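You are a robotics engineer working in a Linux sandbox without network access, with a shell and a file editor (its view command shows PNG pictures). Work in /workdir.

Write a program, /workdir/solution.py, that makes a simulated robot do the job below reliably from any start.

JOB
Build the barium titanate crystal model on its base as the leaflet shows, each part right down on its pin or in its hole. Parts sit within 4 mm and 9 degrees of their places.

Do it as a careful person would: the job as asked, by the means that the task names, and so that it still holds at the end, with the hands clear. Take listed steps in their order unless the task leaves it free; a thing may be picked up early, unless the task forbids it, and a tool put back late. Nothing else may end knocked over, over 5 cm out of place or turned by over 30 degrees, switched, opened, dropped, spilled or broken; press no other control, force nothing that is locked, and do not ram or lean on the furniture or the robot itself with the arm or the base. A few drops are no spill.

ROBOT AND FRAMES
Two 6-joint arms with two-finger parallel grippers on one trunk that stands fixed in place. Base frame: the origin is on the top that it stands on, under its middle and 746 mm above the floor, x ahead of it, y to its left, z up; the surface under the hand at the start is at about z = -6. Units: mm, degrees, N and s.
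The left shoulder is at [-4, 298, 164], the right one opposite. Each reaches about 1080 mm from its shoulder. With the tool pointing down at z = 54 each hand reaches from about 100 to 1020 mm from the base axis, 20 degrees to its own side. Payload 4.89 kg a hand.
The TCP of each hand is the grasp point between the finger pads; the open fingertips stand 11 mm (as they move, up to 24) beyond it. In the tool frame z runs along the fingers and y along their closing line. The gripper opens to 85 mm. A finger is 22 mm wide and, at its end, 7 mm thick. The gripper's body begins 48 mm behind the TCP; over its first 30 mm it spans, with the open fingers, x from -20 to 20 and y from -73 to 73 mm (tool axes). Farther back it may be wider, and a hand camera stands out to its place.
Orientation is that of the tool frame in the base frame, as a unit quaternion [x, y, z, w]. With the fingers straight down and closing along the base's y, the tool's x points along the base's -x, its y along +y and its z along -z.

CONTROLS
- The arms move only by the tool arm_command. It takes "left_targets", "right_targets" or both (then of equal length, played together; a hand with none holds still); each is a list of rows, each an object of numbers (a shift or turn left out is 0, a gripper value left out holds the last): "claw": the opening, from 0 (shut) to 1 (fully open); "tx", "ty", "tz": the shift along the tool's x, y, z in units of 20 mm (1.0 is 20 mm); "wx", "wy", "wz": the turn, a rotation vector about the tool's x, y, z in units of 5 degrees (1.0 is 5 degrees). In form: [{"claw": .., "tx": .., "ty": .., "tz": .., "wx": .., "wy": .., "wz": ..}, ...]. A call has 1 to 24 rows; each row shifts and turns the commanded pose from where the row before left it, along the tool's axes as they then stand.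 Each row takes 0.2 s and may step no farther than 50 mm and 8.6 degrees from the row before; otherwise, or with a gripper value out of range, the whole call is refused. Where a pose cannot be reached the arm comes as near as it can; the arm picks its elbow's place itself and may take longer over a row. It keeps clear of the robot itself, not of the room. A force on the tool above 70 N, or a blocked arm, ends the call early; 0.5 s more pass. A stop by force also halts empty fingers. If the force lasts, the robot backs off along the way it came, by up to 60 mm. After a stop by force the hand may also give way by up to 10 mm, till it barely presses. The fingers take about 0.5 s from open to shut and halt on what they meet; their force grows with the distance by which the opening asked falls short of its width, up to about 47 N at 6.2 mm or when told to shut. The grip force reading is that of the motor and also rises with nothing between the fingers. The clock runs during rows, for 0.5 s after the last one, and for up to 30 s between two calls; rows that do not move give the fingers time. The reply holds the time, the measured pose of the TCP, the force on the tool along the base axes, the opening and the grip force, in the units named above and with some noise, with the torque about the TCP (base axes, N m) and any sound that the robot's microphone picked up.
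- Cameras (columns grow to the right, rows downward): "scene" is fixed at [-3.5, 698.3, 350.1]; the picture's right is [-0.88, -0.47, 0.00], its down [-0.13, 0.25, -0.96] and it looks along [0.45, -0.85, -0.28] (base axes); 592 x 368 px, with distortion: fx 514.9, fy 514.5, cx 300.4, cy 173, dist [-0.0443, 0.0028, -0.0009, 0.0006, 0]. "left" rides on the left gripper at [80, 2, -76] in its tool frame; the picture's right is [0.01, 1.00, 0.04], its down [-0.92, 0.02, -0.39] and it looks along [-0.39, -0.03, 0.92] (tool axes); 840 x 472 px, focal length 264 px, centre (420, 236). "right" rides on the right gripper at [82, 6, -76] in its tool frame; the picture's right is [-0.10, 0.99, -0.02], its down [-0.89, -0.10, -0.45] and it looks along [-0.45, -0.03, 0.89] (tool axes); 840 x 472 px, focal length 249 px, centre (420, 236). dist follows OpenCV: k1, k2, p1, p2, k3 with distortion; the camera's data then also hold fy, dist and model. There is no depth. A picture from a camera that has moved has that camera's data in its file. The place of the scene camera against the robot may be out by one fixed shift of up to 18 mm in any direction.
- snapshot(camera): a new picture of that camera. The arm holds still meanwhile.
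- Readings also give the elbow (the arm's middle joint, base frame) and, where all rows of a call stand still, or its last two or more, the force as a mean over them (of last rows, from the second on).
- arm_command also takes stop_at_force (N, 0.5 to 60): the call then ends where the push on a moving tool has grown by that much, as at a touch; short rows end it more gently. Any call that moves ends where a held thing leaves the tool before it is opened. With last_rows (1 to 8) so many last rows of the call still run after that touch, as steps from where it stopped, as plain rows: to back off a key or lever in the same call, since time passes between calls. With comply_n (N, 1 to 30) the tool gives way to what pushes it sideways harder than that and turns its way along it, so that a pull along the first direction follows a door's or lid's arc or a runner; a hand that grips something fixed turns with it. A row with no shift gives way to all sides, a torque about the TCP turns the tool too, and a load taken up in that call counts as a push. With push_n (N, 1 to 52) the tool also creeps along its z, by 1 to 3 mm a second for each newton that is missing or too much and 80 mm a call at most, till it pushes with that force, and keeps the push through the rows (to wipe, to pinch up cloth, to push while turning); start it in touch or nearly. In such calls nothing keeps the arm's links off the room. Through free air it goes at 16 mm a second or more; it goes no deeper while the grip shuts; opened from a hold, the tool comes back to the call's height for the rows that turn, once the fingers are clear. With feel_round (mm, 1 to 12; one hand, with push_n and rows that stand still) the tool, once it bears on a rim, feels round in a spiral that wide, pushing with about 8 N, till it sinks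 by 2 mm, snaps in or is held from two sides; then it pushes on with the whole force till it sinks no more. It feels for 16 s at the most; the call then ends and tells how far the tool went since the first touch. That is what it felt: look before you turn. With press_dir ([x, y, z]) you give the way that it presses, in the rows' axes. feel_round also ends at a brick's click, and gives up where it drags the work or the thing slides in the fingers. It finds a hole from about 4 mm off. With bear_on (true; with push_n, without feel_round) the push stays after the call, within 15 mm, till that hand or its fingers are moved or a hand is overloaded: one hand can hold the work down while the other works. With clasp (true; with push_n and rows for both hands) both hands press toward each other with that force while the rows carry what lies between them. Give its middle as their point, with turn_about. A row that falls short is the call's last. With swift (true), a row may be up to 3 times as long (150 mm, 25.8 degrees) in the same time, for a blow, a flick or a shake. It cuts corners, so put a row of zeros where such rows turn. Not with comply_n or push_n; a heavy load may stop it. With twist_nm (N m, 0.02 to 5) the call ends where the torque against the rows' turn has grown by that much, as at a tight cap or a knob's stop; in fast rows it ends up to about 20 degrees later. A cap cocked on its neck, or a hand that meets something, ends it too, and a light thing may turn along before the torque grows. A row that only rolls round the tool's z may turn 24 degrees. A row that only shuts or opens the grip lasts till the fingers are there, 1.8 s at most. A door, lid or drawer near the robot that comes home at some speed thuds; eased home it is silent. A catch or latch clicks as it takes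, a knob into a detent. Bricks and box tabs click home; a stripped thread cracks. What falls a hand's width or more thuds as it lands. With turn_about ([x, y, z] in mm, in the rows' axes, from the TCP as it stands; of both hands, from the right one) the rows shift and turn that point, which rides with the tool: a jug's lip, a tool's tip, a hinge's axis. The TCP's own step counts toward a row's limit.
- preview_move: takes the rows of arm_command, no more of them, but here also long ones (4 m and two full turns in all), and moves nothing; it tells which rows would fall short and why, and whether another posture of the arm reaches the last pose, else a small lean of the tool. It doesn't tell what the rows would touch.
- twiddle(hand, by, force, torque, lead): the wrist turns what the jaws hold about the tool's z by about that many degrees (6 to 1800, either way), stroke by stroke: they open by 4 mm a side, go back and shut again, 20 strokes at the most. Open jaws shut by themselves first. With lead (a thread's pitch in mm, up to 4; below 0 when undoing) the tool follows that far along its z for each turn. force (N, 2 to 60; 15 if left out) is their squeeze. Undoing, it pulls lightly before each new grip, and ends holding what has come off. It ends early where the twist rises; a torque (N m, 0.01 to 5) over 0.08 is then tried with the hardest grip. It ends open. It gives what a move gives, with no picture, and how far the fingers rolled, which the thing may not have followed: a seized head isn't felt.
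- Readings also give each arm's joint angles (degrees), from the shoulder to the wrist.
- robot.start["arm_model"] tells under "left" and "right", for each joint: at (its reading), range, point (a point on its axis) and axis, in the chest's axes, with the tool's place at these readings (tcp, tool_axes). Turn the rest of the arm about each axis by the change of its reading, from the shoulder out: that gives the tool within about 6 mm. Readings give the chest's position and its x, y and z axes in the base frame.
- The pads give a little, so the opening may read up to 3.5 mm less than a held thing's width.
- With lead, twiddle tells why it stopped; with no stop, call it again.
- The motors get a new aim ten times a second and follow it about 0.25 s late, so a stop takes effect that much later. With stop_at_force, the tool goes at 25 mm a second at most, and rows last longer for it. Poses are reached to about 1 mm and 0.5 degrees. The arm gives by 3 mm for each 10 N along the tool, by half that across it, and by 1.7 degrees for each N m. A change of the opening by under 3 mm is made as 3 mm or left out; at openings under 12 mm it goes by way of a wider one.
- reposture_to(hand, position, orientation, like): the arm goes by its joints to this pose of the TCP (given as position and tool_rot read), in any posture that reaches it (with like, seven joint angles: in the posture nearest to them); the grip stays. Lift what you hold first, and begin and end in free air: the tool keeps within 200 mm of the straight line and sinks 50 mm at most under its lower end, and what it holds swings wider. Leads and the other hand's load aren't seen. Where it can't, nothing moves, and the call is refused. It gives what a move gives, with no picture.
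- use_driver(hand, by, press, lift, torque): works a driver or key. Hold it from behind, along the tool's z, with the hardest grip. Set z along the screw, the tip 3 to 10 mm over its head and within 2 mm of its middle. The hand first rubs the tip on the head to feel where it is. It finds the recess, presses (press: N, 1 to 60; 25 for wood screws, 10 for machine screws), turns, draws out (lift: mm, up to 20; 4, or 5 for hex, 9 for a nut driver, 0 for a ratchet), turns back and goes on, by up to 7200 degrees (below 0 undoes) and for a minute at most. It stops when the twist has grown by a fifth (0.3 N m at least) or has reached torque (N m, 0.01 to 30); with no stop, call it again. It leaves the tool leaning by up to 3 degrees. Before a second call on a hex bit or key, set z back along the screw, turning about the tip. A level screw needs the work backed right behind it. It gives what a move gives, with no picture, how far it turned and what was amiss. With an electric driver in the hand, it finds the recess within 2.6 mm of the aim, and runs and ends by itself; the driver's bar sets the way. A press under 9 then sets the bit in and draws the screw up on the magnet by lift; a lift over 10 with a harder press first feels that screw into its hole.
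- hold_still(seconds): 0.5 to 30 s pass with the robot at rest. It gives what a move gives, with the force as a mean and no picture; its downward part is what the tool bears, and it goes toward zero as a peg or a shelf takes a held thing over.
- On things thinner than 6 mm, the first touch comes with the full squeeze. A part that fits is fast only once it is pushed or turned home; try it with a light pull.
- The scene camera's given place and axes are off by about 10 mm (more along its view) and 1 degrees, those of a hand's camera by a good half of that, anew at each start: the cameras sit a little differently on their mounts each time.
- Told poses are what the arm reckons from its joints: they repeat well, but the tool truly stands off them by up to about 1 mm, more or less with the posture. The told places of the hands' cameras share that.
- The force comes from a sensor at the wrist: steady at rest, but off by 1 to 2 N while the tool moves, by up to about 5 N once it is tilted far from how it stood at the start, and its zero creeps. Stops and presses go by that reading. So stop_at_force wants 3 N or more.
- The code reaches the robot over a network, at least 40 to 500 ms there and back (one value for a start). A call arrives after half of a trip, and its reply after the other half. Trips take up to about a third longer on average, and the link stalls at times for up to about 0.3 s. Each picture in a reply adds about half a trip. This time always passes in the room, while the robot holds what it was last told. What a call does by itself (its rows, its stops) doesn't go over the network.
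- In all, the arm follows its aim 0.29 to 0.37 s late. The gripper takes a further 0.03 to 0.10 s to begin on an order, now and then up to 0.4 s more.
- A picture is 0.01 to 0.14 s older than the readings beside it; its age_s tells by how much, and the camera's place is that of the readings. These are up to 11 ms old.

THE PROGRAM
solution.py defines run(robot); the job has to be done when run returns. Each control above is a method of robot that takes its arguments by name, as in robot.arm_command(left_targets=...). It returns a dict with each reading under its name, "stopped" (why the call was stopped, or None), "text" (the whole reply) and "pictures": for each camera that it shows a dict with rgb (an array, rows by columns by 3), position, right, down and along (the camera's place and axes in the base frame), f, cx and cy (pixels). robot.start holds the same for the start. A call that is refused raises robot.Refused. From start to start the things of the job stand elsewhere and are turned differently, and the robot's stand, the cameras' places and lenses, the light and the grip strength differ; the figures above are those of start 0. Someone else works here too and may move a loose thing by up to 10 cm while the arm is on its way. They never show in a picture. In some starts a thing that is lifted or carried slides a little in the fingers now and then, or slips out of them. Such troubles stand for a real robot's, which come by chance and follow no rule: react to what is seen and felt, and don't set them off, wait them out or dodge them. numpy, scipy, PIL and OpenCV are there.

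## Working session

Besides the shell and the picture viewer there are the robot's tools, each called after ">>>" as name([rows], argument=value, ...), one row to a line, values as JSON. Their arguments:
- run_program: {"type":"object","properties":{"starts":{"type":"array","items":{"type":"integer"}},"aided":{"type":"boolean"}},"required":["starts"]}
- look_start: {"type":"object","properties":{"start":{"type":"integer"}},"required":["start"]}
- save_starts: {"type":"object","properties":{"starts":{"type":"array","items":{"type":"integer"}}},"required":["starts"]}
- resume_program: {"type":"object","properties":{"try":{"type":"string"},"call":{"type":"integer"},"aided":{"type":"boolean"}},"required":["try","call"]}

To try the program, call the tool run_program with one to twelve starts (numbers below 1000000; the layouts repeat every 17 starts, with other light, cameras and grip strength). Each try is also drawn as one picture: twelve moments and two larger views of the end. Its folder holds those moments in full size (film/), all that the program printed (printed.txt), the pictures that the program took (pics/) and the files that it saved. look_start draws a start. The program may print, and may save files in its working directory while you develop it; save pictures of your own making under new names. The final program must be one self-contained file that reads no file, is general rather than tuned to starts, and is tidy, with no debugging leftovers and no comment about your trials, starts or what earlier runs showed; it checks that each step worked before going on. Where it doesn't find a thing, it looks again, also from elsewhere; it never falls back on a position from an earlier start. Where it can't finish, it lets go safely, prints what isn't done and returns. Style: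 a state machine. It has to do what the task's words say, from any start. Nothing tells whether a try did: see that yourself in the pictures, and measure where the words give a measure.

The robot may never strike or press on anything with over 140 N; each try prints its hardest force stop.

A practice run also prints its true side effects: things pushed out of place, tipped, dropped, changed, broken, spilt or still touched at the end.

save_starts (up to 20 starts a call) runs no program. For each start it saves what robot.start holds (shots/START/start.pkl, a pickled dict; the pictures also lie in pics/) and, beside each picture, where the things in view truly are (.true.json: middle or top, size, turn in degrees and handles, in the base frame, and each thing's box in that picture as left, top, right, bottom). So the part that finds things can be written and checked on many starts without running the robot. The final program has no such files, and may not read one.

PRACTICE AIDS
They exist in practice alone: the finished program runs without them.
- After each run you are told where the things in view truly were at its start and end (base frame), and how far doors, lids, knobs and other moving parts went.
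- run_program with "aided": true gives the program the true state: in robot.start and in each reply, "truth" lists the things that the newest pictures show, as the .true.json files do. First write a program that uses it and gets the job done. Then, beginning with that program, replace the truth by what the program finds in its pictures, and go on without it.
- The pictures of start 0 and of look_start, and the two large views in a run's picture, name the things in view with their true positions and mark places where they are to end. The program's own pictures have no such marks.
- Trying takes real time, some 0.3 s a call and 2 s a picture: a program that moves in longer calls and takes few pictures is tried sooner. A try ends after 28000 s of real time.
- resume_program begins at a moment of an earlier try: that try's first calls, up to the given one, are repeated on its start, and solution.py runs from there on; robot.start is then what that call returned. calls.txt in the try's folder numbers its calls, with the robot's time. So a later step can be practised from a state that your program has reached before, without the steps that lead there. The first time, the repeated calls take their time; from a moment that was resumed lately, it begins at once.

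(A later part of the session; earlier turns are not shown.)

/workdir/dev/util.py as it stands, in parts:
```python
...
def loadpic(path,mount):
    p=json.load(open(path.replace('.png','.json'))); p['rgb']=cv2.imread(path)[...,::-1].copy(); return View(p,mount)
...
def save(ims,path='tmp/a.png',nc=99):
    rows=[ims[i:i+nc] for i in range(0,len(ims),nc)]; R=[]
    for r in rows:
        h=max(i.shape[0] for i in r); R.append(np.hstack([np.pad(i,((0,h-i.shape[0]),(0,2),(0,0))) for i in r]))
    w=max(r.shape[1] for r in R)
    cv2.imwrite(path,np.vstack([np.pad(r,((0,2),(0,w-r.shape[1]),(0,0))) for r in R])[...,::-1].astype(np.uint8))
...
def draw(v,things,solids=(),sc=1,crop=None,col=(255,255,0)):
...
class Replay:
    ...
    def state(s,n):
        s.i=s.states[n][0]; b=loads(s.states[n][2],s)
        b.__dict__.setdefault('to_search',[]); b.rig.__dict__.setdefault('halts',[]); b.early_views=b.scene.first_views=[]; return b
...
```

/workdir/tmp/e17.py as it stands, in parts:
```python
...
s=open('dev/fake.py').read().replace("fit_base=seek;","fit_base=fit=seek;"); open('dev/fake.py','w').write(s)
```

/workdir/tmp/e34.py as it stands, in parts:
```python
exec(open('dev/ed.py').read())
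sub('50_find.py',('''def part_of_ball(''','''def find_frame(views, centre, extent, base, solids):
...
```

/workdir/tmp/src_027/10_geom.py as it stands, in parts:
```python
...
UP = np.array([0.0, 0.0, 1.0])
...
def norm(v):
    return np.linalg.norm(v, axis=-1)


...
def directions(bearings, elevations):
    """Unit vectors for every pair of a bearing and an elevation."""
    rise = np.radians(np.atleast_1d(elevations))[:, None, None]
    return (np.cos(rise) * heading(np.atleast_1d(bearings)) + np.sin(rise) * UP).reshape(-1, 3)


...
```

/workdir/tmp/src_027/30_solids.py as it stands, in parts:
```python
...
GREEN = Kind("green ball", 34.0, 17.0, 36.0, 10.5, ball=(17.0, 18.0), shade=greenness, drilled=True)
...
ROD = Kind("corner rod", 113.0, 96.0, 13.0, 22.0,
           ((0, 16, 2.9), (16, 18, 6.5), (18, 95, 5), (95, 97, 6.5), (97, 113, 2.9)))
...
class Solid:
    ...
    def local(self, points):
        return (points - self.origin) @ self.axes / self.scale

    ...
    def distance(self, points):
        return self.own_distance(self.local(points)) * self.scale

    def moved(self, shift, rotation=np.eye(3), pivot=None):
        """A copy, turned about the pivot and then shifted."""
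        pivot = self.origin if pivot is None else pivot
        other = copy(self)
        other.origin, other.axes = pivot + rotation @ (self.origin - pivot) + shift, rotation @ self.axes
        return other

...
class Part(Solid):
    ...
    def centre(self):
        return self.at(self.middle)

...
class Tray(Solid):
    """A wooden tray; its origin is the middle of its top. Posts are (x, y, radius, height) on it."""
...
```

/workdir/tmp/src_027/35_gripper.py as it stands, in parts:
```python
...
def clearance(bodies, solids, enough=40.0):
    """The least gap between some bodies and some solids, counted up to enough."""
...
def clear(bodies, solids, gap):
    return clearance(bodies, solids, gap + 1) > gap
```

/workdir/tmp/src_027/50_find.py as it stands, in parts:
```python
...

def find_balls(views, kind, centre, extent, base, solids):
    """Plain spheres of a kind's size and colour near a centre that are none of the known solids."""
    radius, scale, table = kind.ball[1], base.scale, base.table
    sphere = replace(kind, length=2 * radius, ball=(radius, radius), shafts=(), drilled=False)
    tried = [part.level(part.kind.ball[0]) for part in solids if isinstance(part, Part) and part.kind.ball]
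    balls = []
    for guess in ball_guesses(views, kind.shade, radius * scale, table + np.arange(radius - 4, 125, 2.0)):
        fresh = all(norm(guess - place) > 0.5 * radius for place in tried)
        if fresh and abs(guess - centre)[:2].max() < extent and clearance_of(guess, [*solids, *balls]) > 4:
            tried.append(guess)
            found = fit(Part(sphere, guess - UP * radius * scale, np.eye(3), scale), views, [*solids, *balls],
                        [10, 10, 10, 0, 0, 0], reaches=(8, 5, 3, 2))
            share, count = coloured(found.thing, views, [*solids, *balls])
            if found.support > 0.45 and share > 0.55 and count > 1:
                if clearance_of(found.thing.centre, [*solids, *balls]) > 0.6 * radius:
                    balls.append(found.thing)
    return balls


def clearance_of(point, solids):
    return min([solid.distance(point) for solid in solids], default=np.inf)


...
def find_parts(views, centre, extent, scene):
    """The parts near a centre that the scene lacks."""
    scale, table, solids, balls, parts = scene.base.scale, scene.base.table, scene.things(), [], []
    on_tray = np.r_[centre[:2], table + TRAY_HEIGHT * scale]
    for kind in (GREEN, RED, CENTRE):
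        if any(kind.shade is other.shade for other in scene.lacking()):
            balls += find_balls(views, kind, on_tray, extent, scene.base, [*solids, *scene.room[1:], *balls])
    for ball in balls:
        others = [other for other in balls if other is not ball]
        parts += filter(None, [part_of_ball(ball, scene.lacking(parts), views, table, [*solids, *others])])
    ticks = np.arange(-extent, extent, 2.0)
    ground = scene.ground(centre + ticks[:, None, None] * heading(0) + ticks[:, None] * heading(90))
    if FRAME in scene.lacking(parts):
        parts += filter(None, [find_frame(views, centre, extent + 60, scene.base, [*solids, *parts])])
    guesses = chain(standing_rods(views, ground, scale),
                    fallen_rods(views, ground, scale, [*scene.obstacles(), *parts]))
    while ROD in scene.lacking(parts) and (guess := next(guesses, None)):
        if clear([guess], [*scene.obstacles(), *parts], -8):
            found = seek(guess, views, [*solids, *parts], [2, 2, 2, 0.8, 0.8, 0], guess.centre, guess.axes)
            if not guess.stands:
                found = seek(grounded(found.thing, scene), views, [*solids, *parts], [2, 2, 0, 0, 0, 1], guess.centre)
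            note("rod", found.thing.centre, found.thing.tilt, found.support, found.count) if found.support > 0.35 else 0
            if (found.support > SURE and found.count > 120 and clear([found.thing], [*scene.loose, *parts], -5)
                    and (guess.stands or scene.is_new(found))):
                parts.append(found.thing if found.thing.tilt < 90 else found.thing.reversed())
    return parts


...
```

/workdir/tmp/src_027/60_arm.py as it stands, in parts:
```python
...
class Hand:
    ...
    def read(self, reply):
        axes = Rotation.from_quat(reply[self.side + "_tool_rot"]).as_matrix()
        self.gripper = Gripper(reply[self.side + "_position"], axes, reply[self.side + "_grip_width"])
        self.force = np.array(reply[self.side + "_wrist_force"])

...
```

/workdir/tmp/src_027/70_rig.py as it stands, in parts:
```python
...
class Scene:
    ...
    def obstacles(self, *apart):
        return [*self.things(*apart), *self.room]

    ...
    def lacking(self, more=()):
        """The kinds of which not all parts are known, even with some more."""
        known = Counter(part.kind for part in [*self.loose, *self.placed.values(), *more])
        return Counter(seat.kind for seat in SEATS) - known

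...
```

```bash
cd /workdir && ls runs/027_start366/pics | wc -l && ls runs/027_start366/pics | head -30 | tr '\n' ' ' && cat runs/027_start366/pics/$(ls runs/027_start366/pics | grep json | sed -n 5p) && cat dev/util.py && cat dev/src/20_view.py | head -90 && awk '{print $1,$2,$4}' runs/027_start366/calls.txt | grep -n "hold_still" | head -30
```

```text
1390
000_left.json 000_left.png 000_right.json 000_right.png 000_scene.json 000_scene.png 006_left.json 006_left.png 007_right.json 007_right.png 014_left.json 014_left.png 017_left.json 017_left.png 023_left.json 023_left.png 027_left.json 027_left.png 033_right.json 033_right.png 037_right.json 037_right.png 040_right.json 040_right.png 044_right.json 044_right.png 047_left.json 047_left.png 051_left.json 051_left.png {"position": [273.6, -281.1, 428.5], "right": [-0.0213, 0.9986, 0.0479], "down": [0.9728, 0.0097, 0.2312], "along": [0.2304, 0.0515, -0.9717], "f": 284.7, "cx": 420.0, "cy": 236.0, "age_s": 0.093}import pickle,sys,json,glob,os
for f in sorted(glob.glob('/workdir/dev/src/*.py')): exec(compile(open(f).read(),f,'exec'))
exec(open('/workdir/dev/devtail.py').read())
def loadpic(path,mount):
    p=json.load(open(path.replace('.png','.json'))); p['rgb']=cv2.imread(path)[...,::-1].copy(); return View(p,mount)
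def mounts0():
    o=pickle.load(open('/workdir/tmp/cal0.pkl','rb')); M={}
    for s in o: M[s]=Mount(); M[s].set(o[s][1][:len(M[s].error)])
    return M
def side_rect(v,p,z0,z1,w=22,sc=8,k=1.0):
    d=np.array(p,float)-v.eye; d[2]=0; t=np.cross(unit(d),UP)
    us=np.arange(-w,w,1/sc); zs=np.arange(z1,z0,-1/sc)
    P=np.array(p)+k*(us[None,:,None]*t+zs[:,None,None]*UP)
    im=cv2.remap(v.rgb,v.project(P).astype(np.float32),None,cv2.INTER_CUBIC).clip(0,255).astype(np.uint8)
    for z in range(int(np.ceil(z0)),int(z1)+1):
        y=int(round((z1-z)*sc)); cv2.line(im,(0,y),(14 if z%5==0 else 5,y),(255,255,0),1)
        if z%5==0: cv2.putText(im,str(z),(16,y+4),0,.4,(255,255,0),1); im[min(y,len(im)-1),::8]=(255,255,0)
    for u in range(-w,w+1):
        x=int(round((u+w)*sc)); cv2.line(im,(x,0),(x,14 if u%5==0 else 5),(255,255,0),1)
        if u%5==0: im[::8,min(x,im.shape[1]-1)]=(255,255,0) if u else (255,0,255)
    return im
def top_rect(v,c,w,sc=4,grid=10):
    us=np.arange(-w,w,1/sc); P=np.array(c,float)-us[:,None,None]*np.array([1,0,0])-us[None,:,None]*np.array([0,1,0])
    im=cv2.remap(v.rgb,v.project(P).astype(np.float32),None,cv2.INTER_CUBIC).clip(0,255).astype(np.uint8)
    for u in range(-(w//grid)*grid,w,grid):
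        x=int(round((u+w)*sc)); im[::6,x]=(255,255,0); im[x,::6]=(255,255,0)
        if u%(2*grid)==0: cv2.putText(im,str(int(c[1]-u)),(x-12,10),0,.35,(255,0,255),1); cv2.putText(im,str(int(c[0]-u)),(0,x+3),0,.35,(255,0,255),1)
    return im
def save(ims,path='tmp/a.png',nc=99):
    rows=[ims[i:i+nc] for i in range(0,len(ims),nc)]; R=[]
    for r in rows:
        h=max(i.shape[0] for i in r); R.append(np.hstack([np.pad(i,((0,h-i.shape[0]),(0,2),(0,0))) for i in r]))
    w=max(r.shape[1] for r in R)
    cv2.imwrite(path,np.vstack([np.pad(r,((0,2),(0,w-r.shape[1]),(0,0))) for r in R])[...,::-1].astype(np.uint8))
S6=(1,3,4,5,6,8,9,10,11,13,15,16)
def data6(s):
    L=pickle.load(open(f'/workdir/runs/006_start{s}/log.pkl','rb')); C=pickle.load(open('/workdir/tmp/cal6.pkl','rb'))[s]
    M={}
    for side in C: M[side]=Mount(); M[side].set(C[side][0]); M[side].gains=C[side][1]
    def V(tag,side=None): return [View(l['pic'],M[l['side']],[Gripper(*h) for h in l['hands'].values()]) for l in L if l['tag']==tag and side in (None,l['side'])]
    T={}
    for l in L:
        for t in l['truth']: T[(t['name'],tuple(t['centre']))]=t
    return V,Base(*C['right'][2:]),list(T.values())
def draw(v,things,solids=(),sc=1,crop=None,col=(255,255,0)):
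    im=cv2.resize(v.rgb,None,fx=sc,fy=sc,interpolation=cv2.INTER_CUBIC).clip(0,255).astype(np.uint8)
    for t in things:
        for o in t.outlines(v.eye):
            px=v.project(o.points[v.sees(o.points,[t,*solids])])
            for u,w in np.round((px+.5)*sc-.5).astype(int): im[w,u]=col
    if crop is not None:
        c=(v.project(np.array(crop[0],float))*sc).astype(int); w,h=crop[1:]
        im=np.pad(im,((h,h),(w,w),(0,0))); c=np.clip(c,0,[im.shape[1]-2*w,im.shape[0]-2*h]); im=im[c[1]:c[1]+2*h,c[0]:c[0]+2*w]
    return im

class Replay:
    class Refused(Exception): pass
    def __init__(s,folder):
        s.folder=folder; s.calls,s.states=pickle.load(open(folder+'/rec.pkl','rb')); s.i=0
        fs=sorted((f for f in glob.glob(folder+'/pics/*.png') if not os.path.basename(f).startswith('000_')),key=lambda f:int(os.path.basename(f).split('_')[0]))
        idx=[i for i,c in enumerate(s.calls) if c[0]=='snapshot']; s.files=dict(zip(idx,fs[-len(idx):]))
    def reply(s,i):
        rep=dict(s.calls[i][2])
        if i in s.files: rep['pictures']={c:dict(p,rgb=cv2.imread(s.files[i])[...,::-1]) for c,p in rep['pictures'].items()}
        return rep
    def state(s,n):
        s.i=s.states[n][0]; b=loads(s.states[n][2],s)
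        b.__dict__.setdefault('to_search',[]); b.rig.__dict__.setdefault('halts',[]); b.early_views=b.scene.first_views=[]; return b
    def first_views(s):
        first=[n for n,x in enumerate(s.states) if x[1]=='APPROACH'][0]
        return [v for n in range(1,first) if s.states[n][1]=='SURVEY' for v in s.views(n)]
    def views(s,n):
        """the views taken during state n"""
        b=s.state(min(n+1,len(s.states)-1)); out=[]
        for i in range(s.states[n][0],s.states[n+1][0] if n+1<len(s.states) else len(s.calls)):
            if i in s.files:
                j=max(j for j in range(i) if s.calls[j][0]=='arm_command')
                for h in b.rig.hands: h.read(s.calls[j][2])
                (c,p),=s.reply(i)['pictures'].items(); h=b.rig.hands[c=='right']
                out.append(View(p,h.mount,[x for h in b.rig.hands for x in h.silhouette()])); out[-1].side=c
        return out
    def __getattr__(s,name):
        if name.startswith('_'): raise AttributeError(name)
        def call(**k):
            assert s.calls[s.i][0]==name,('diverged',s.i,name); s.i+=1; return s.reply(s.i-1)
        return call
def stereo_of(R,n):
    """registered last two views of state n, and the builder after it"""
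    vs=R.views(n)[-2:]; b=R.state(n+1); p=b.hand.load() if b.hand.hold else b.scene.placed[b.seat]
    vs.sort(key=lambda v:v.side==b.hand.side)
    th=fit_base(b.scene.base,vs[0],[*b.scene.things(b.scene.base),p]); vs[0].offset=b.scene.base.origin-th.thing.origin
    return vs,b,p
# ---------------------------------------------------------------- pictures

def brightness(rgb):
    return rgb @ np.array([0.299, 0.587, 0.114], np.float32)


def whiteness(rgb):
    return rgb.min(-1)


def greenness(rgb):
    return (rgb[..., 1] - np.maximum(rgb[..., 0], rgb[..., 2])) / (rgb[..., 1] + 12)


def redness(rgb):
    return (rgb[..., 0] - np.maximum(rgb[..., 1], rgb[..., 2])) / (rgb[..., 0] + 12)


def blueness(rgb):
    return (rgb[..., 2] - np.maximum(rgb[..., 0], 0.75 * rgb[..., 1])) / (rgb[..., 2] + 12)


def warmth(rgb):
    return (rgb[..., 0] - rgb[..., 2]) / (rgb[..., 0] + 12)


def steeliness(rgb):
    return np.clip((0.2 - np.maximum(warmth(rgb), 3 * (rgb[..., 1] - rgb[..., ::2].mean(-1)) / (rgb[..., 1] + 12)))
                   / 0.1, 0, 1)


def woodiness(rgb):
    return np.clip(np.minimum(warmth(rgb) - 0.04, 0.5 - redness(rgb)) / 0.1, 0, 1)


def unhidden(eye, points, solids):
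    """Which points have none of the solids between them and an eye."""
    seen, ranges, rays = np.ones(len(points), bool), norm(eye - points), unit(eye - points)
    steps = np.r_[0.7:10:0.7, 10:330:2.5]
    for solid in solids:
        centre, radius = solid.bounds()
        along = ((centre - points) * rays).sum(1)
        near = np.flatnonzero(seen & (norm(centre - points) ** 2 - along ** 2 < radius ** 2) & (along > -radius))
        if len(near):
            ray, step = np.nonzero((abs(steps - along[near, None]) < radius) & (steps < ranges[near, None] - 50))
            blocked = solid.distance(points[near[ray]] + steps[step, None] * rays[near[ray]]) < -0.25
            seen[near[ray[blocked]]] = False
    return seen


class Mount:
    """How a hand camera really sits against its told place, and the gains that undo its colour cast."""

    def __init__(self):
        self.set(np.zeros(6))
        self.gains = np.ones(3, np.float32)

    def set(self, error):
        self.error = np.array(error, float)
        self.shift, self.rotation = self.error[:3], turn(self.error[3:])


class View:
    """One picture of a hand camera with its corrected place, and the robot's bodies as they then stood."""

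    def __init__(self, picture, mount, bodies=()):
        self.raw = np.asarray(picture["rgb"], np.float32)
        self.told_axes = np.array([picture["right"], picture["down"], picture["along"]], float)
        self.told_eye = np.array(picture["position"], float)
        self.focal = picture["f"]
        self.middle = np.array([picture["cx"], picture["cy"]]) - 0.5
        self.size = np.array(self.raw.shape[1::-1])
        self.mount = mount
        self.bodies = list(bodies)
        self.offset = np.zeros(3)
        self.balance()

    def balance(self):
        self.rgb = self.raw * self.mount.gains
        smooth = cv2.GaussianBlur(np.log(self.rgb + 25), (0, 0), 0.8)
        self.slopes = [cv2.Sobel(smooth, cv2.CV_32F, *order, scale=0.125) for order in ((1, 0), (0, 1))]

    @property
    def eye(self):
        return self.told_eye + self.mount.shift @ self.told_axes + self.offset

    @property
    def axes(self):
        return self.mount.rotation @ self.told_axes

113:113 201.9 hold_still
370:370 659.1 hold_still
626:626 1182.2 hold_still
748:748 1344.4 hold_still
858:858 1504.8 hold_still
964:964 1656.5 hold_still
1082:1082 1803.7 hold_still
1188:1188 1955.2 hold_still
1290:1290 2098.9 hold_still
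1403:1403 2250.4 hold_still
1512:1512 2411.7 hold_still
1626:1626 2565.9 hold_still
1738:1738 2714.0 hold_still
1846:1846 2865.4 hold_still
1953:1953 3024.0 hold_still
2063:2063 3164.6 hold_still
```

```bash
cd /workdir && grep -n "!!" runs/028_start366/out.txt | cut -c1-200; grep -n "lacking" runs/028_start366/out.txt | cut -c1-250
```

```text
309:[229] !! the stalked red ball can't be made out in the fingers 
320:[239] !! the stalked red ball can't be made out in the fingers 
332:[251] !! the stalked red ball can't be made out in the fingers 
344:[263] !! the stalked red ball can't be made out in the fingers 
68:[48] [348.34 129.22   5.88] 4 [('BallTray', 1), ('Tray', 13)] lacking ['stalked red ball', 'corner rod', 'square frame'] tilted
84:[60] [ 293.82 -440.76    5.88] 4 [('BallTray', 1), ('RodTray', -167)] lacking [] tilted
359:[282] [ 398.81 -522.34    5.88] 4 [('BallTray', 1), ('RodTray', -167)] lacking [] tilted
```

```bash
cd /workdir && ls runs/027_start366/pics | grep png | awk -F_ '$1>=44 && $1<=760' | sort -n | tr '\n' ' ' | sed 's/.png//g; s/_left/L/g; s/_right/R/g'; echo; sed -n '95,135p;590,640p' runs/027_start366/calls.txt | awk '{printf "%s:%s:%s  ",$1,$2,substr($4,1,4)}'
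```

```text
044R 047L 051L 054L 058L 062R 066R 069R 073R 077L 079L 089R 090L 093R 094L 097R 098L 102L 104L 111R 113L 115R 116L 120R 121L 124L 127L 140L 144L 147L 151L 154L 157L 161L 164L 168R 171R 174R 178R 181L 184L 188L 191L 195L 200L 204L 207L 212R 216R 225R 228R 231L 234L 238L 241L 244R 247R 251R 254R 257L 260L 263L 267L 270R 273R 276R 279L 282L 292R 293L 295R 296L 299R 300L 304L 306L 315R 316L 319R 320L 323R 324L 327L 329L 339R 340L 342R 343L 346R 347L 352R 362L 363R 365L 366R 369L 370R 374R 376R 388L 389R 391L 392R 395L 396R 400R 408L 409R 412L 413R 418L 419R 423L 424R 426L 427R 430L 431R 435L 436R 439R 441R 448L 449R 451L 452R 455L 457R 460L 468R 469L 473R 474L 477R 478L 482L 484L 490R 491L 493R 494L 497R 498L 501R 513L 514R 516L 517R 520L 521R 524R 531L 532R 534L 535R 538L 539R 542R 551L 552R 556L 557R 559L 560R 563L 564R 567R 573L 574R 579L 580R 582L 583R 586L 587R 590R 592R 602L 603R 605L 606R 609L 610R 613L 615L 625R 626L 631R 632L 635R 636L 639L 641L 650R 651L 653R 654L 657R 659L 662L 664L 672R 673L 675R 676L 679R 680L 686L 689L 692L 695L 698R 702R 705R 708R 713L 718L 721L 724L 727L 732L 735L 738L 743R 747R 756R 759R 
95:173.8:snap  96:174.2:snap  97:176.6:arm_  98:178.4:arm_  99:179.6:snap  100:180.0:snap  101:181.6:prev  102:183.8:arm_  103:184.1:snap  104:186.0:arm_  105:186.2:snap  106:190.4:arm_  107:192.1:arm_  108:194.1:arm_  109:194.8:prev  110:197.8:arm_  111:198.1:prev  112:199.7:arm_  113:201.9:hold  114:204.1:arm_  115:204.6:prev  116:207.6:arm_  117:207.8:snap  118:208.4:prev  119:212.1:arm_  120:212.3:snap  121:212.9:prev  122:216.4:arm_  123:216.6:snap  124:217.2:prev  125:220.0:arm_  126:220.2:snap  127:225.4:prev  128:227.8:arm_  129:228.1:snap  130:228.6:prev  131:230.9:arm_  132:231.1:snap  133:231.7:prev  134:235.1:arm_  135:235.3:snap  590:1104.1:arm_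  591:1104.8:prev  592:1106.8:arm_  593:1107.1:prev  594:1112.7:arm_  595:1114.1:arm_  596:1119.9:snap  597:1120.3:snap  598:1124.6:arm_  599:1131.2:snap  600:1131.5:snap  601:1133.9:arm_  602:1135.7:arm_  603:1146.0:snap  604:1146.4:snap  605:1147.2:prev  606:1150.0:arm_  607:1150.4:snap  608:1152.2:arm_  609:1152.4:snap  610:1156.6:arm_  611:1158.2:arm_  612:1160.1:arm_  613:1160.4:prev  614:1164.7:arm_  615:1165.5:prev  616:1168.1:arm_  617:1168.3:snap  618:1168.7:snap  619:1173.1:arm_  620:1173.9:snap  621:1174.2:snap  622:1176.6:arm_  623:1178.5:arm_  624:1179.3:snap  625:1179.6:snap  626:1182.2:hold  627:1182.7:prev  628:1185.3:arm_  629:1185.5:prev  630:1188.2:arm_  631:1188.4:snap  632:1189.0:prev  633:1191.4:arm_  634:1191.7:snap  635:1192.2:prev  636:1195.9:arm_  637:1196.1:snap  638:1196.7:prev  639:1199.5:arm_  640:1199.8:snap  
```

```bash
cd /workdir && cat > dev/t50.py <<'EOF'
exec(open('/workdir/dev/util.py').read())
R=Replay('runs/028_start366')
names=[s[1] for s in R.states]
n=[i for i,x in enumerate(names) if x=='APPROACH'][1]
b=R.state(n); sc=b.scene
print(len(sc.placed),[ (p.kind.name,p.centre.round()) for p in sc.loose if p.kind is GREEN])
def pic(name):
    side='left' if name[-1]=='L' else 'right'
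    return loadpic(f'runs/027_start366/pics/{name[:-1]}_{side}.png', b.rig.hands[side=='right'].mount)
ball=min(sc.loose,key=lambda p:norm(p.centre-[278,29,21]))
ims=[draw(pic(x),[],sc=1,crop=(ball.centre,170,130)) for x in ('102L','104L','111R','113L','115R','116L','120R','121L','124L','127L','140L','144L')]
save(ims,nc=4)
EOF
python dev/t50.py
```

```text
1 [('green ball', array([255., 170.,  22.])), ('green ball', array([259., 235.,  22.])), ('green ball', array([325., 237.,  22.])), ('green ball', array([277.,  30.,  21.])), ('green ball', array([276.,  95.,  22.])), ('green ball', array([323., 159.,  21.])), ('green ball', array([341.,  53.,  22.])), ('green ball', array([338., 113.,  22.]))]
```

View /workdir/tmp/a.png

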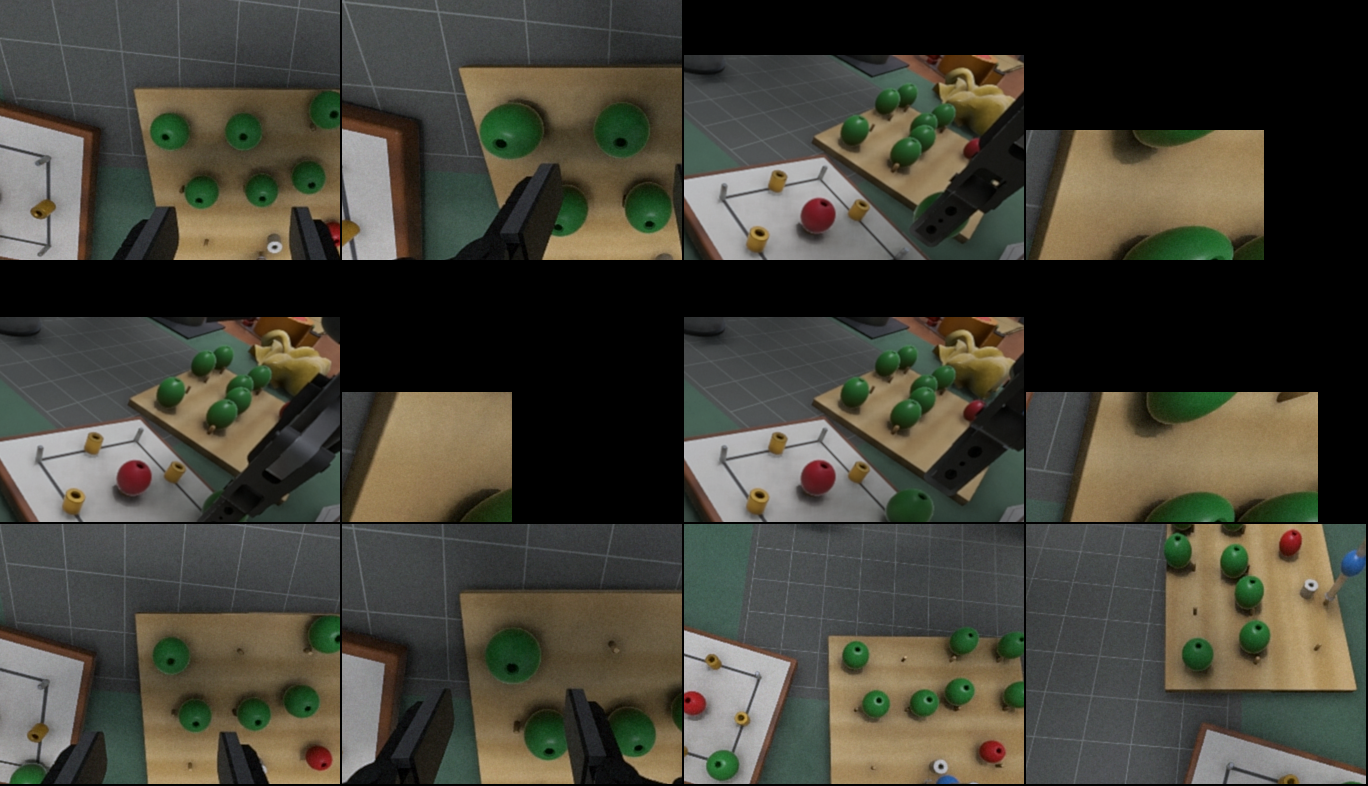

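```bash
cd /workdir && cat >> dev/t50.py <<'EOF'
sc.loose=[p for p in sc.loose if p is not ball and norm(p.centre-[276,95,21])>10]
views=[pic(x) for x in ('140L','144L','147L','151L')]
tray=sc.trays[0]
print('lacking',[k.name for k in sc.lacking()],'distance of centre to tray',tray.distance(ball.centre), 0.6*GREEN.ball[1])
print([(p.kind.name,p.centre.round()) for p in find_parts(views,tray.origin,190,sc)])
sc.trays[0]=Tray(tray.origin,tray.axes,tray.scale)
print([(p.kind.name,p.centre.round()) for p in find_parts(views,tray.origin,190,sc)])
EOF
python dev/t50.py 2>&1 | cut -c1-250; sed -n 1,322p dev/src/30_solids.py
```

```text
1 [('green ball', array([255., 170.,  22.])), ('green ball', array([259., 235.,  22.])), ('green ball', array([325., 237.,  22.])), ('green ball', array([277.,  30.,  21.])), ('green ball', array([276.,  95.,  22.])), ('green ball', array([323., 159.
lacking ['green ball'] distance of centre to tray 5.2512648841807295 10.799999999999999
[]
[0] evidence green ball [278.2   29.77  20.91] 1.26
[('green ball', array([278.,  30.,  21.]))]
# ---------------------------------------------------------------- the kit

# The kit's measures in mm at scale 1; its scale is measured on the base.
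HALF_CELL, HALF_PLATE, HALF_BASE, BASE_HEIGHT = 60.0, 92.0, 100.0, 21.0
TRAY_HEIGHT, BORE, CHAMFER, CHAMFER_DEPTH = 10.0, 3.2, 4.2, 1.6


@dataclass(frozen=True)
class Kind:
    """A kind of part. Heights run along its axis from its lowest point."""
    name: str
    length: float
    grip_height: float
    grip_width: float
    bite: float             # how far the fingertips reach past the grip
    shafts: tuple = ()      # (from, to, radius)
    ball: tuple = None      # (height, radius)
    shade: object = None    # the measure of the ball's colour
    drilled: bool = False
    reversible: bool = True

    @property
    def round_headed(self):
        return bool(self.ball) and self.ball[0] == self.grip_height

    @property
    def pin(self):
        return self.shafts[0][1] if self.shafts else 0.0

    @property
    def bare_spots(self):
        """The heights and widths at which the fingers find room on its shaft and pins."""
        spots = []
        for low, high, radius in self.shafts:
            on_pin = [high - 12] if low == 0 else [low + 12] if high == self.length else []
            spots += [(height, 2 * radius) for height in on_pin or np.arange(low + 11, high - 10, 8)]
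        return [spot for spot in spots if not self.ball or abs(spot[0] - self.ball[0]) > self.ball[1] + 10]


GREEN = Kind("green ball", 34.0, 17.0, 36.0, 10.5, ball=(17.0, 18.0), shade=greenness, drilled=True)
RED = Kind("drilled red ball", 27.2, 13.6, 30.0, 8.5, ball=(13.6, 15.0), shade=redness, drilled=True)
STALK = Kind("stalked red ball", 90.0, 75.0, 30.0, 14.0, ((0, 12, 2.9), (12, 14, 6.5), (14, 61, 5)),
             ball=(75.0, 15.0), shade=redness, reversible=False)
CENTRE = Kind("blue centre ball", 118.0, 104.4, 13.0, 22.0,
              ((0, 12.6, 2.9), (12.6, 14.6, 6.5), (14.6, 103.4, 5), (103.4, 105.4, 6.5), (105.4, 118, 2.9)),
              ball=(59.0, 12.0), shade=blueness)
ROD = Kind("corner rod", 113.0, 96.0, 13.0, 22.0,
           ((0, 16, 2.9), (16, 18, 6.5), (18, 95, 5), (95, 97, 6.5), (97, 113, 2.9)))
FRAME = Kind("square frame", 5.0, 2.5, 5.0, 9.0)

# The leaflet's steps in their order: the part, its lowest point on the base, and how far it slides to get there.
Seat = namedtuple("Seat", "kind place entry")
CORNERS = [(x, y) for x in (HALF_CELL, -HALF_CELL) for y in (HALF_CELL, -HALF_CELL)]
SIDES = [(HALF_CELL, 0), (0, HALF_CELL), (0, -HALF_CELL), (-HALF_CELL, 0)]
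SEATS = [Seat(RED, (0, 0, 3.4), 12.0),
         *(Seat(GREEN, (*corner, 0.0), 14.5) for corner in CORNERS),
         *(Seat(STALK, (*side, 2.0), 12.0) for side in SIDES),
         Seat(CENTRE, (0, 0, 18.0), 12.6),
         Seat(RED, (0, 0, 123.4), 12.6),
         *(Seat(ROD, (*corner, 18.0), 16.0) for corner in CORNERS),
         Seat(FRAME, (0, 0, 115.0), 16.0),
         *(Seat(GREEN, (*corner, 120.0), 11.0) for corner in CORNERS)]

Outline = namedtuple("Outline", "points tangents outward shade")


def box_distance(offsets, half):
    beyond = abs(offsets) - half
    return norm(np.maximum(beyond, 0)) + np.minimum(beyond.max(-1), 0)


def cylinder_distance(radial, height, low, high, radius):
    return box_distance(np.stack([radial, height - (low + high) / 2], -1), [radius, (high - low) / 2])


def circle(centre, axis, radius, count, shade=None, inward=False):
    first, second = across(axis)
    angles = np.linspace(0, 2 * np.pi, count, endpoint=False)[:, None]
    outward = np.cos(angles) * first + np.sin(angles) * second
    return Outline(centre + radius * outward, np.cross(axis, outward), -outward if inward else outward, shade)


def straight(start, tangent, lengths, outward, shade=None):
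    points = start + np.asarray(lengths)[:, None] * tangent
    return Outline(points, np.broadcast_to(tangent, points.shape), np.broadcast_to(outward, points.shape), shade)


def joined(outlines):
    return Outline(*(np.concatenate([line[i] for line in outlines]) for i in range(3)), outlines[0].shade)


class Solid:
    """A rigid thing with a pose. Subclasses give its signed distance in its own axes and its outlines."""
    middle, radius = np.zeros(3), 1e4
    swell = 0.0  # pixels by which shading and blur may move its whole outline in or out

    def __init__(self, origin, axes, scale=1.0):
        self.origin, self.axes, self.scale = np.array(origin, float), np.array(axes, float), scale

    @property
    def axis(self):
        return self.axes[:, 2]

    def at(self, local):
        return self.origin + self.scale * np.asarray(local, float) @ self.axes.T

    def local(self, points):
        return (points - self.origin) @ self.axes / self.scale

    def bounds(self):
        return self.at(self.middle), self.radius * self.scale

    def distance(self, points):
        return self.own_distance(self.local(points)) * self.scale

    def moved(self, shift, rotation=np.eye(3), pivot=None):
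        """A copy, turned about the pivot and then shifted."""
        pivot = self.origin if pivot is None else pivot
        other = copy(self)
        other.origin, other.axes = pivot + rotation @ (self.origin - pivot) + shift, rotation @ self.axes
        return other

    def carried(self, old, new):
        """A copy that has gone along with something from its old pose to its new one."""
        return self.moved(new.origin - old.origin, new.axes @ old.axes.T, old.origin)

    def sides(self):
        """Outward direction and tangent of each of the four sides."""
        x, y = self.axes[:, 0], self.axes[:, 1]
        return (x, y), (y, -x), (-x, -y), (-y, x)


class Box(Solid):
    def __init__(self, origin, axes, half):
        super().__init__(origin, axes)
        self.half = np.array(half, float)
        self.radius = norm(self.half)

    def own_distance(self, local):
        return box_distance(local, self.half)


class Base(Solid):
    """The model's base; its origin is the middle of the white plate."""
    HALF, radius = np.full(2, HALF_BASE), 145.0

    @property
    def table(self):
        return self.origin[2] - BASE_HEIGHT * self.scale

    def own_distance(self, local):
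        folded, height = abs(local[..., :2]), local[..., 2]
        pins = np.minimum(norm(folded), norm(folded - HALF_CELL))
        sockets = np.minimum(norm(folded - [HALF_CELL, 0]), norm(folded - [0, HALF_CELL]))
        board = box_distance(local + UP * BASE_HEIGHT / 2, [HALF_BASE, HALF_BASE, BASE_HEIGHT / 2])
        return np.minimum.reduce([board, cylinder_distance(pins, height, 0, 15, 3),
                                  cylinder_distance(sockets, height, 0, 14, 8)])

    def outlines(self, eye):
        lines = []
        for out, along in self.sides():
            for offset, lengths, dark_side in ((HALF_CELL - 2, np.r_[-50:-13:6, 14:51:6], out),
                                               (HALF_CELL + 2, np.r_[-50:-13:6, 14:51:6], -out),
                                               (HALF_PLATE, np.r_[-84:85:8], out)):
                lines.append(straight(self.origin + self.scale * offset * out, along, self.scale * lengths,
                                      dark_side, brightness))
        return [joined(lines)]


class Part(Solid):
    """A ball or rod of the kit, round about its z axis."""

    def __init__(self, kind, origin, axes, scale):
        super().__init__(origin, axes, scale)
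        self.kind = kind
        self.middle, self.radius = UP * kind.length / 2, kind.length / 2 + 3

    def level(self, height):
        return self.at(UP * height)

    @property
    def centre(self):
        return self.at(self.middle)

    @property
    def tilt(self):
        return angle_between(self.axis, UP)

    @property
    def stands(self):
        return self.tilt < 10

    @property
    def swell(self):
        """A ball's rim is shaded, and the sides of a lying shaft mirror the ground."""
        return 0.5 if self.kind.drilled or not self.stands else 0.0

    def feet(self):
        """The points that go onto pins or into holes."""
        return self.origin[None]

    def reversed(self):
        return self.moved(0, turn(180 * self.axes[:, 0]), self.centre)

    def own_distance(self, local):
        radial, height = norm(local[..., :2]), local[..., 2]
        distances = [cylinder_distance(radial, height, *shaft) for shaft in self.kind.shafts]
        if self.kind.ball:
            ball = np.hypot(radial, height - self.kind.ball[0]) - self.kind.ball[1]
            distances.append(np.maximum(ball, 6 - radial) if self.kind.drilled else ball)
        return np.minimum.reduce(distances)

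    def cloud(self):
        """Spheres that fill the part: centres and radii."""
        beads = [(h, radius) for low, high, radius in self.kind.shafts for h in np.arange(low + 1, high, 5)]
        heights, radii = np.array(beads + ([self.kind.ball] if self.kind.ball else [])).T
        return self.at(heights[:, None] * UP), radii * self.scale

    def bore(self, eye):
        """The outline of the dark bore, as far as the chamfer's rim lets it show."""
        end = self.axis * np.sign((eye - self.centre) @ self.axis)
        mouth = self.centre + self.kind.length / 2 * self.scale * end
        rim = circle(CHAMFER_DEPTH * ((eye - mouth) / ((eye - mouth) @ end) - end), end, BORE, 16, brightness, True)
        shown = unit(rim.points) * np.minimum(norm(rim.points), CHAMFER)[:, None]
        return rim._replace(points=mouth + self.scale * shown)

    def outlines(self, eye):
        kind, scale, lines = self.kind, self.scale, []
        if kind.ball:
            centre, radius = self.level(kind.ball[0]), kind.ball[1] * scale
            sine, toward = radius / norm(eye - centre), unit(eye - centre)
            rim = circle(centre + radius * sine * toward, toward, radius * np.sqrt(1 - sine ** 2), 48, kind.shade)
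            whole = abs((rim.points - centre) @ self.axis) < 0.9 * radius
            lines.append(Outline(*(values[whole] for values in rim[:3]), rim.shade))
            if kind.drilled and abs(toward @ self.axis) > 0.6:
                lines.append(self.bore(eye))
        side, metal = unit(np.cross(self.axis, eye - self.origin)), []
        for low, high, radius in kind.shafts:
            if high - low < 3:
                for height, sign in ((low, -1), (high, 1)):
                    rim = circle(self.level(height), self.axis, radius * scale, 20)
                    rays = eye - rim.points
                    outer = (rays * rim.outward).sum(1) * sign * (rays @ self.axis) < 0
                    metal.append(Outline(*(values[outer] for values in rim[:3]), None))
            else:
                lengths = scale * np.arange(low + 1.5, high - 1, 2.5 if radius > 4 else 1.5)
                metal += [straight(self.origin + radius * scale * out, self.axis, lengths, out)
                          for out in (side, -side)]
        return lines + ([joined(metal)] if metal else [])


class Frame(Part):
    """The square frame; its origin is the middle of its underside."""
    HALF_BAR, RING, HOLE = 2.5, 8.0, 4.5

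    def __init__(self, origin, axes, scale):
        super().__init__(FRAME, origin, axes, scale)
        self.radius = 96.0

    def own_distance(self, local):
        folded = abs(local[..., :2])
        from_ring = norm(folded - HALF_CELL)
        flat = np.minimum(abs(box_distance(folded, HALF_CELL)) - self.HALF_BAR, from_ring - self.RING)
        beyond = np.stack([np.maximum(flat, self.HOLE - from_ring),
                           abs(local[..., 2] - FRAME.length / 2) - FRAME.length / 2], -1)
        return norm(np.maximum(beyond, 0)) + np.minimum(beyond.max(-1), 0)

    def feet(self):
        return np.array([self.origin + HALF_CELL * self.scale * (out + along) for out, along in self.sides()])

    def cloud(self):
        lengths = np.arange(-HALF_CELL, HALF_CELL, 6)
        offsets = np.concatenate([HALF_CELL * out + lengths[:, None] * along for out, along in self.sides()])
        return self.centre + self.scale * offsets, np.tile(np.where(lengths == -HALF_CELL, self.RING, 3.5), 4)

    def outlines(self, eye):
        lines, scale = [], self.scale
        for (out, along), ring in zip(self.sides(), self.feet()):
            for sign in (1, -1):
                start = self.origin + scale * (HALF_CELL + sign * self.HALF_BAR) * out
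                lines.append(straight(start, along, scale * np.r_[-49:50:4.9], sign * out))
            lines.append(circle(ring, self.axis, self.RING * scale, 20))
        flat = joined(lines)
        from_above = (eye - self.origin) @ self.axis > 0
        upper = (((eye - flat.points) * flat.outward).sum(1) < 0) == from_above
        points = flat.points + upper[:, None] * FRAME.length * scale * self.axis
        free = self.distance(flat.points + flat.outward + self.axis) > 0.5
        return [Outline(points[free], flat.tangents[free], flat.outward[free], None)]


class Tray(Solid):
    """A wooden tray; its origin is the middle of its top. Posts are (x, y, radius, height) on it."""
    HALF = np.array([114.1, 139.0])
    radius, posts, battens = 185.0, (), ()

    def own_distance(self, local):
        distances = [box_distance(local + UP * TRAY_HEIGHT / 2, [*self.HALF, TRAY_HEIGHT / 2])]
        distances += [box_distance(local - [0, y, 6.5], [75, 4, 6.5]) for y in self.battens]
        distances += [cylinder_distance(norm(local[..., :2] - [x, y]), local[..., 2], 0, height, radius)
                      for x, y, radius, height in self.posts]
        return np.minimum.reduce(distances)

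    def outlines(self, eye):
        lines = []
        for i, (out, along) in enumerate(self.sides()):
            start = self.origin + self.scale * self.HALF[i % 2] * out
            if (eye - start) @ out > 0:
                start = start - UP * TRAY_HEIGHT * self.scale
            lines.append(straight(start, along, self.scale * self.HALF[1 - i % 2] * np.r_[-0.9:0.91:0.1], out, warmth))
        return [joined(lines)]


class BallTray(Tray):
    posts = (*((x, y, 2.5, 11) for x in (-78, -6) for y in (-105, -35, 35, 105)),
             (72, -85, 2.5, 11), (72, 85, 2.5, 11), (72, 0, 9, 14))


class RodTray(Tray):
    posts = tuple((x, y, 9, height) for x in (-90, -30, 30, 90) for y, height in ((45, 17), (110, 14)))
    battens = (-97, -27)
```

```bash
cd /workdir && nproc && cat > dev/t51.py <<'EOF'
import os
os.environ['OMP_NUM_THREADS']='1'; os.environ['OPENBLAS_NUM_THREADS']='1'
exec(open('/workdir/dev/util.py').read())
note=lambda *a:0
cv2.setNumThreads(1)
R=Replay('runs/'+sys.argv[1])
names=[s[1] for s in R.states]
first=names.index('APPROACH')
surveys=[R.views(n) for n in range(1,first) if names[n]=='SURVEY']
surveys=[v for v in surveys if len(v)>1][:2]
out=[]
for views,index in zip(surveys,(0,1)):
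    sc=R.state(first).scene; tray=sc.trays[index]
    mine=[p for p in sc.loose if abs(tray.local(p.centre)[:2]).max()<160]
    sc.loose=[p for p in sc.loose if p not in mine]
    found=find_parts(views,tray.origin,190,sc)
    for p in mine:
        m=[q for q in found if q.kind.name==p.kind.name and norm(q.centre-p.centre)<3]
        if not m: out.append('MISS '+p.kind.name.split()[0]+'(%.0f)'%clearance([p],[tray]))
    for q in found:
        if not any(q.kind.name==p.kind.name and norm(q.centre-p.centre)<3 for p in mine): out.append('GHOST '+q.kind.name+str(q.centre.round()))
print(sys.argv[1],*out)
EOF
ls runs | grep -E "^(025|028)" | xargs -P 4 -n 1 python dev/t51.py 2>&1 | cut -c1-250; grep -n "def clear" -A14 dev/src/*.py | cut -d- -f3- | head -60; grep -n "def directions" -A6 dev/src/10_geom.py
```

```text
2
025_start207 MISS green(-12) MISS green(-12) MISS green(-12)
025_start204 MISS green(-11) MISS green(-12) MISS green(-12) MISS green(-12) MISS green(-11) MISS drilled(-12) MISS corner(-11)
025_start206 MISS green(-12) MISS green(-12) MISS green(-13) MISS drilled(-12) MISS corner(-11) MISS corner(-11) MISS corner(-11) GHOST corner rod[ 416. -243.   11.]
025_start205 MISS corner(-10) MISS corner(-10) MISS green(-11) MISS green(-11)
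025_start208 MISS green(-11) MISS green(-12) MISS green(-12) MISS green(-11) MISS green(-12) MISS green(-12) MISS corner(-10)
025_start211 MISS green(-12) MISS green(-12) MISS drilled(-13)
025_start210 MISS corner(-11) GHOST corner rod[306. 123.   8.] MISS green(-11) MISS green(-12) MISS drilled(-12) MISS drilled(-12)
025_start209 MISS corner(-11) MISS corner(-11) MISS corner(-11) GHOST corner rod[252. 164.  15.] MISS green(-12) MISS green(-12) MISS green(-12)
025_start213 MISS green(-11) MISS green(-11) MISS drilled(-12)
025_start212 MISS green(-12) MISS green(-12) MISS green(-12) MISS drilled(-13) MISS corner(-11) MISS corner(-10)
025_start215 MISS green(-12) MISS green(-12)
025_start214 MISS corner(-11) MISS corner(-11) MISS green(-11) MISS green(-11) MISS green(-11) MISS drilled(-11)
028_start366 MISS green(-12) MISS green(-11) MISS drilled(-12)
028_start348 MISS green(-11) MISS green(-11) MISS green(-11) MISS drilled(-12) MISS corner(-11) MISS corner(-11) MISS corner(-11)
dev/src/35_gripper.py:82:def clearance(bodies, solids, enough=40.0):
    """The least gap between some bodies and some solids, counted up to enough."""
    clouds = [body.cloud() for body in bodies]
    points, radii = (np.concatenate(values) for values in zip(*clouds))
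    least = enough
    for solid in solids:
        centre, radius = solid.bounds()
        near = norm(points - centre) < radius + radii + max(least, 0)
        if near.any():
            least = min(least, (solid.distance(points[near]) - radii[near]).min())
    return least


def lowest_point(bodies):
    return min((points[:, 2] - radii).min() for points, radii in (body.cloud() for body in bodies))

dev/src/35_gripper.py:99:def clear(bodies, solids, gap):
    return clearance(bodies, solids, gap + 1) > gap



dev/src/50_find.py:67:def clearance_of(point, solids):
    return min([solid.distance(point) for solid in solids], default=np.inf)


def flanks(views, points, axes, radii):
    """From 0 to 1: how well both sides of a round shaft show at points on its axis."""
    total, count = 0.0, 0
    for view in views:
        aside = np.asarray(radii)[..., None] * unit(np.cross(axes, view.eye - points))
        pixels, normals = view.normals(points + aside, axes, aside)
        both = view.edginess(pixels, normals), view.edginess(view.project(points - aside), normals)
        total, count = total + np.minimum(*both).clip(0), count + view.inside(pixels)
    return total / np.maximum(count, 3)


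85:def directions(bearings, elevations):
86-    """Unit vectors for every pair of a bearing and an elevation."""
87-    rise = np.radians(np.atleast_1d(elevations))[:, None, None]
88-    return (np.cos(rise) * heading(np.atleast_1d(bearings)) + np.sin(rise) * UP).reshape(-1, 3)
89-
90-
91-def summits(image, spacing, least):
```

```bash
cd /workdir && cat dev/ed.py && cat > dev/e35.py <<'EOF'
exec(open('dev/ed.py').read())
f='dev/src/50_find.py'
s=open(f).read()
def rep(a,b):
    global s
    assert s.count(a)==1,(a,s.count(a)); s=s.replace(a,b)
rep('''        if fresh and abs(guess - centre)[:2].max() < extent and clearance_of(guess, [*solids, *balls]) > 4:''',
    '''        if fresh and abs(guess - centre)[:2].max() < extent and vacancy(guess, radius, [*solids, *balls]) > 0.7:''')
rep('''                if clearance_of(found.thing.centre, [*solids, *balls]) > 0.6 * radius:''',
    '''                if vacancy(found.thing.centre, radius, [*solids, *balls]) > 0.95:''')
rep('''def find_balls(views''','''def vacancy(centre, radius, solids):
    """The share of a ball's core that is free of some solids, leaving out a pin through its middle."""
    core = centre + 0.7 * radius * directions(np.arange(0, 360, 30), [-50, -20, 20, 50])
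    return np.all([solid.distance(core) > 0 for solid in solids], 0).mean()


def find_balls(views''')
rep('''        if clear([guess], [*scene.obstacles(), *parts], -8):''',
    '''        out_of_holder = guess.moved(guess.stands * ROD.pin * UP)
        if clear([out_of_holder], [*scene.obstacles(), *parts], -8):''')
open(f,'w').write(s)
EOF
python dev/e35.py && ls runs | grep -E "^(025|028)" | xargs -P 2 -n 1 python dev/t51.py 2>&1 | cut -c1-250; python dev/t50.py 2>&1 | tail -4 | cut -c1-200
```

```text
def sub(p,*pairs):
    s=open('/workdir/dev/src/'+p).read()
    for a,b in pairs:
        assert s.count(a)==1,(p,a,s.count(a)); s=s.replace(a,b)
    open('/workdir/dev/src/'+p,'w').write(s)
def between(p,a,b,new):
    s=open('/workdir/dev/src/'+p).read(); i=s.index(a); j=s.index(b,i) if b else len(s)
    open('/workdir/dev/src/'+p,'w').write(s[:i]+new+s[j:])
025_start205
025_start204
025_start207
025_start206
025_start208
025_start209
025_start210
025_start211
025_start212
025_start213
025_start214
025_start215
028_start348
028_start366
[0] evidence green ball [278.2   29.77  20.91] 1.26
[('green ball', array([278.,  30.,  21.]))]
[0] evidence green ball [278.2   29.77  20.91] 1.26
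[('green ball', array([278.,  30.,  21.]))]
```

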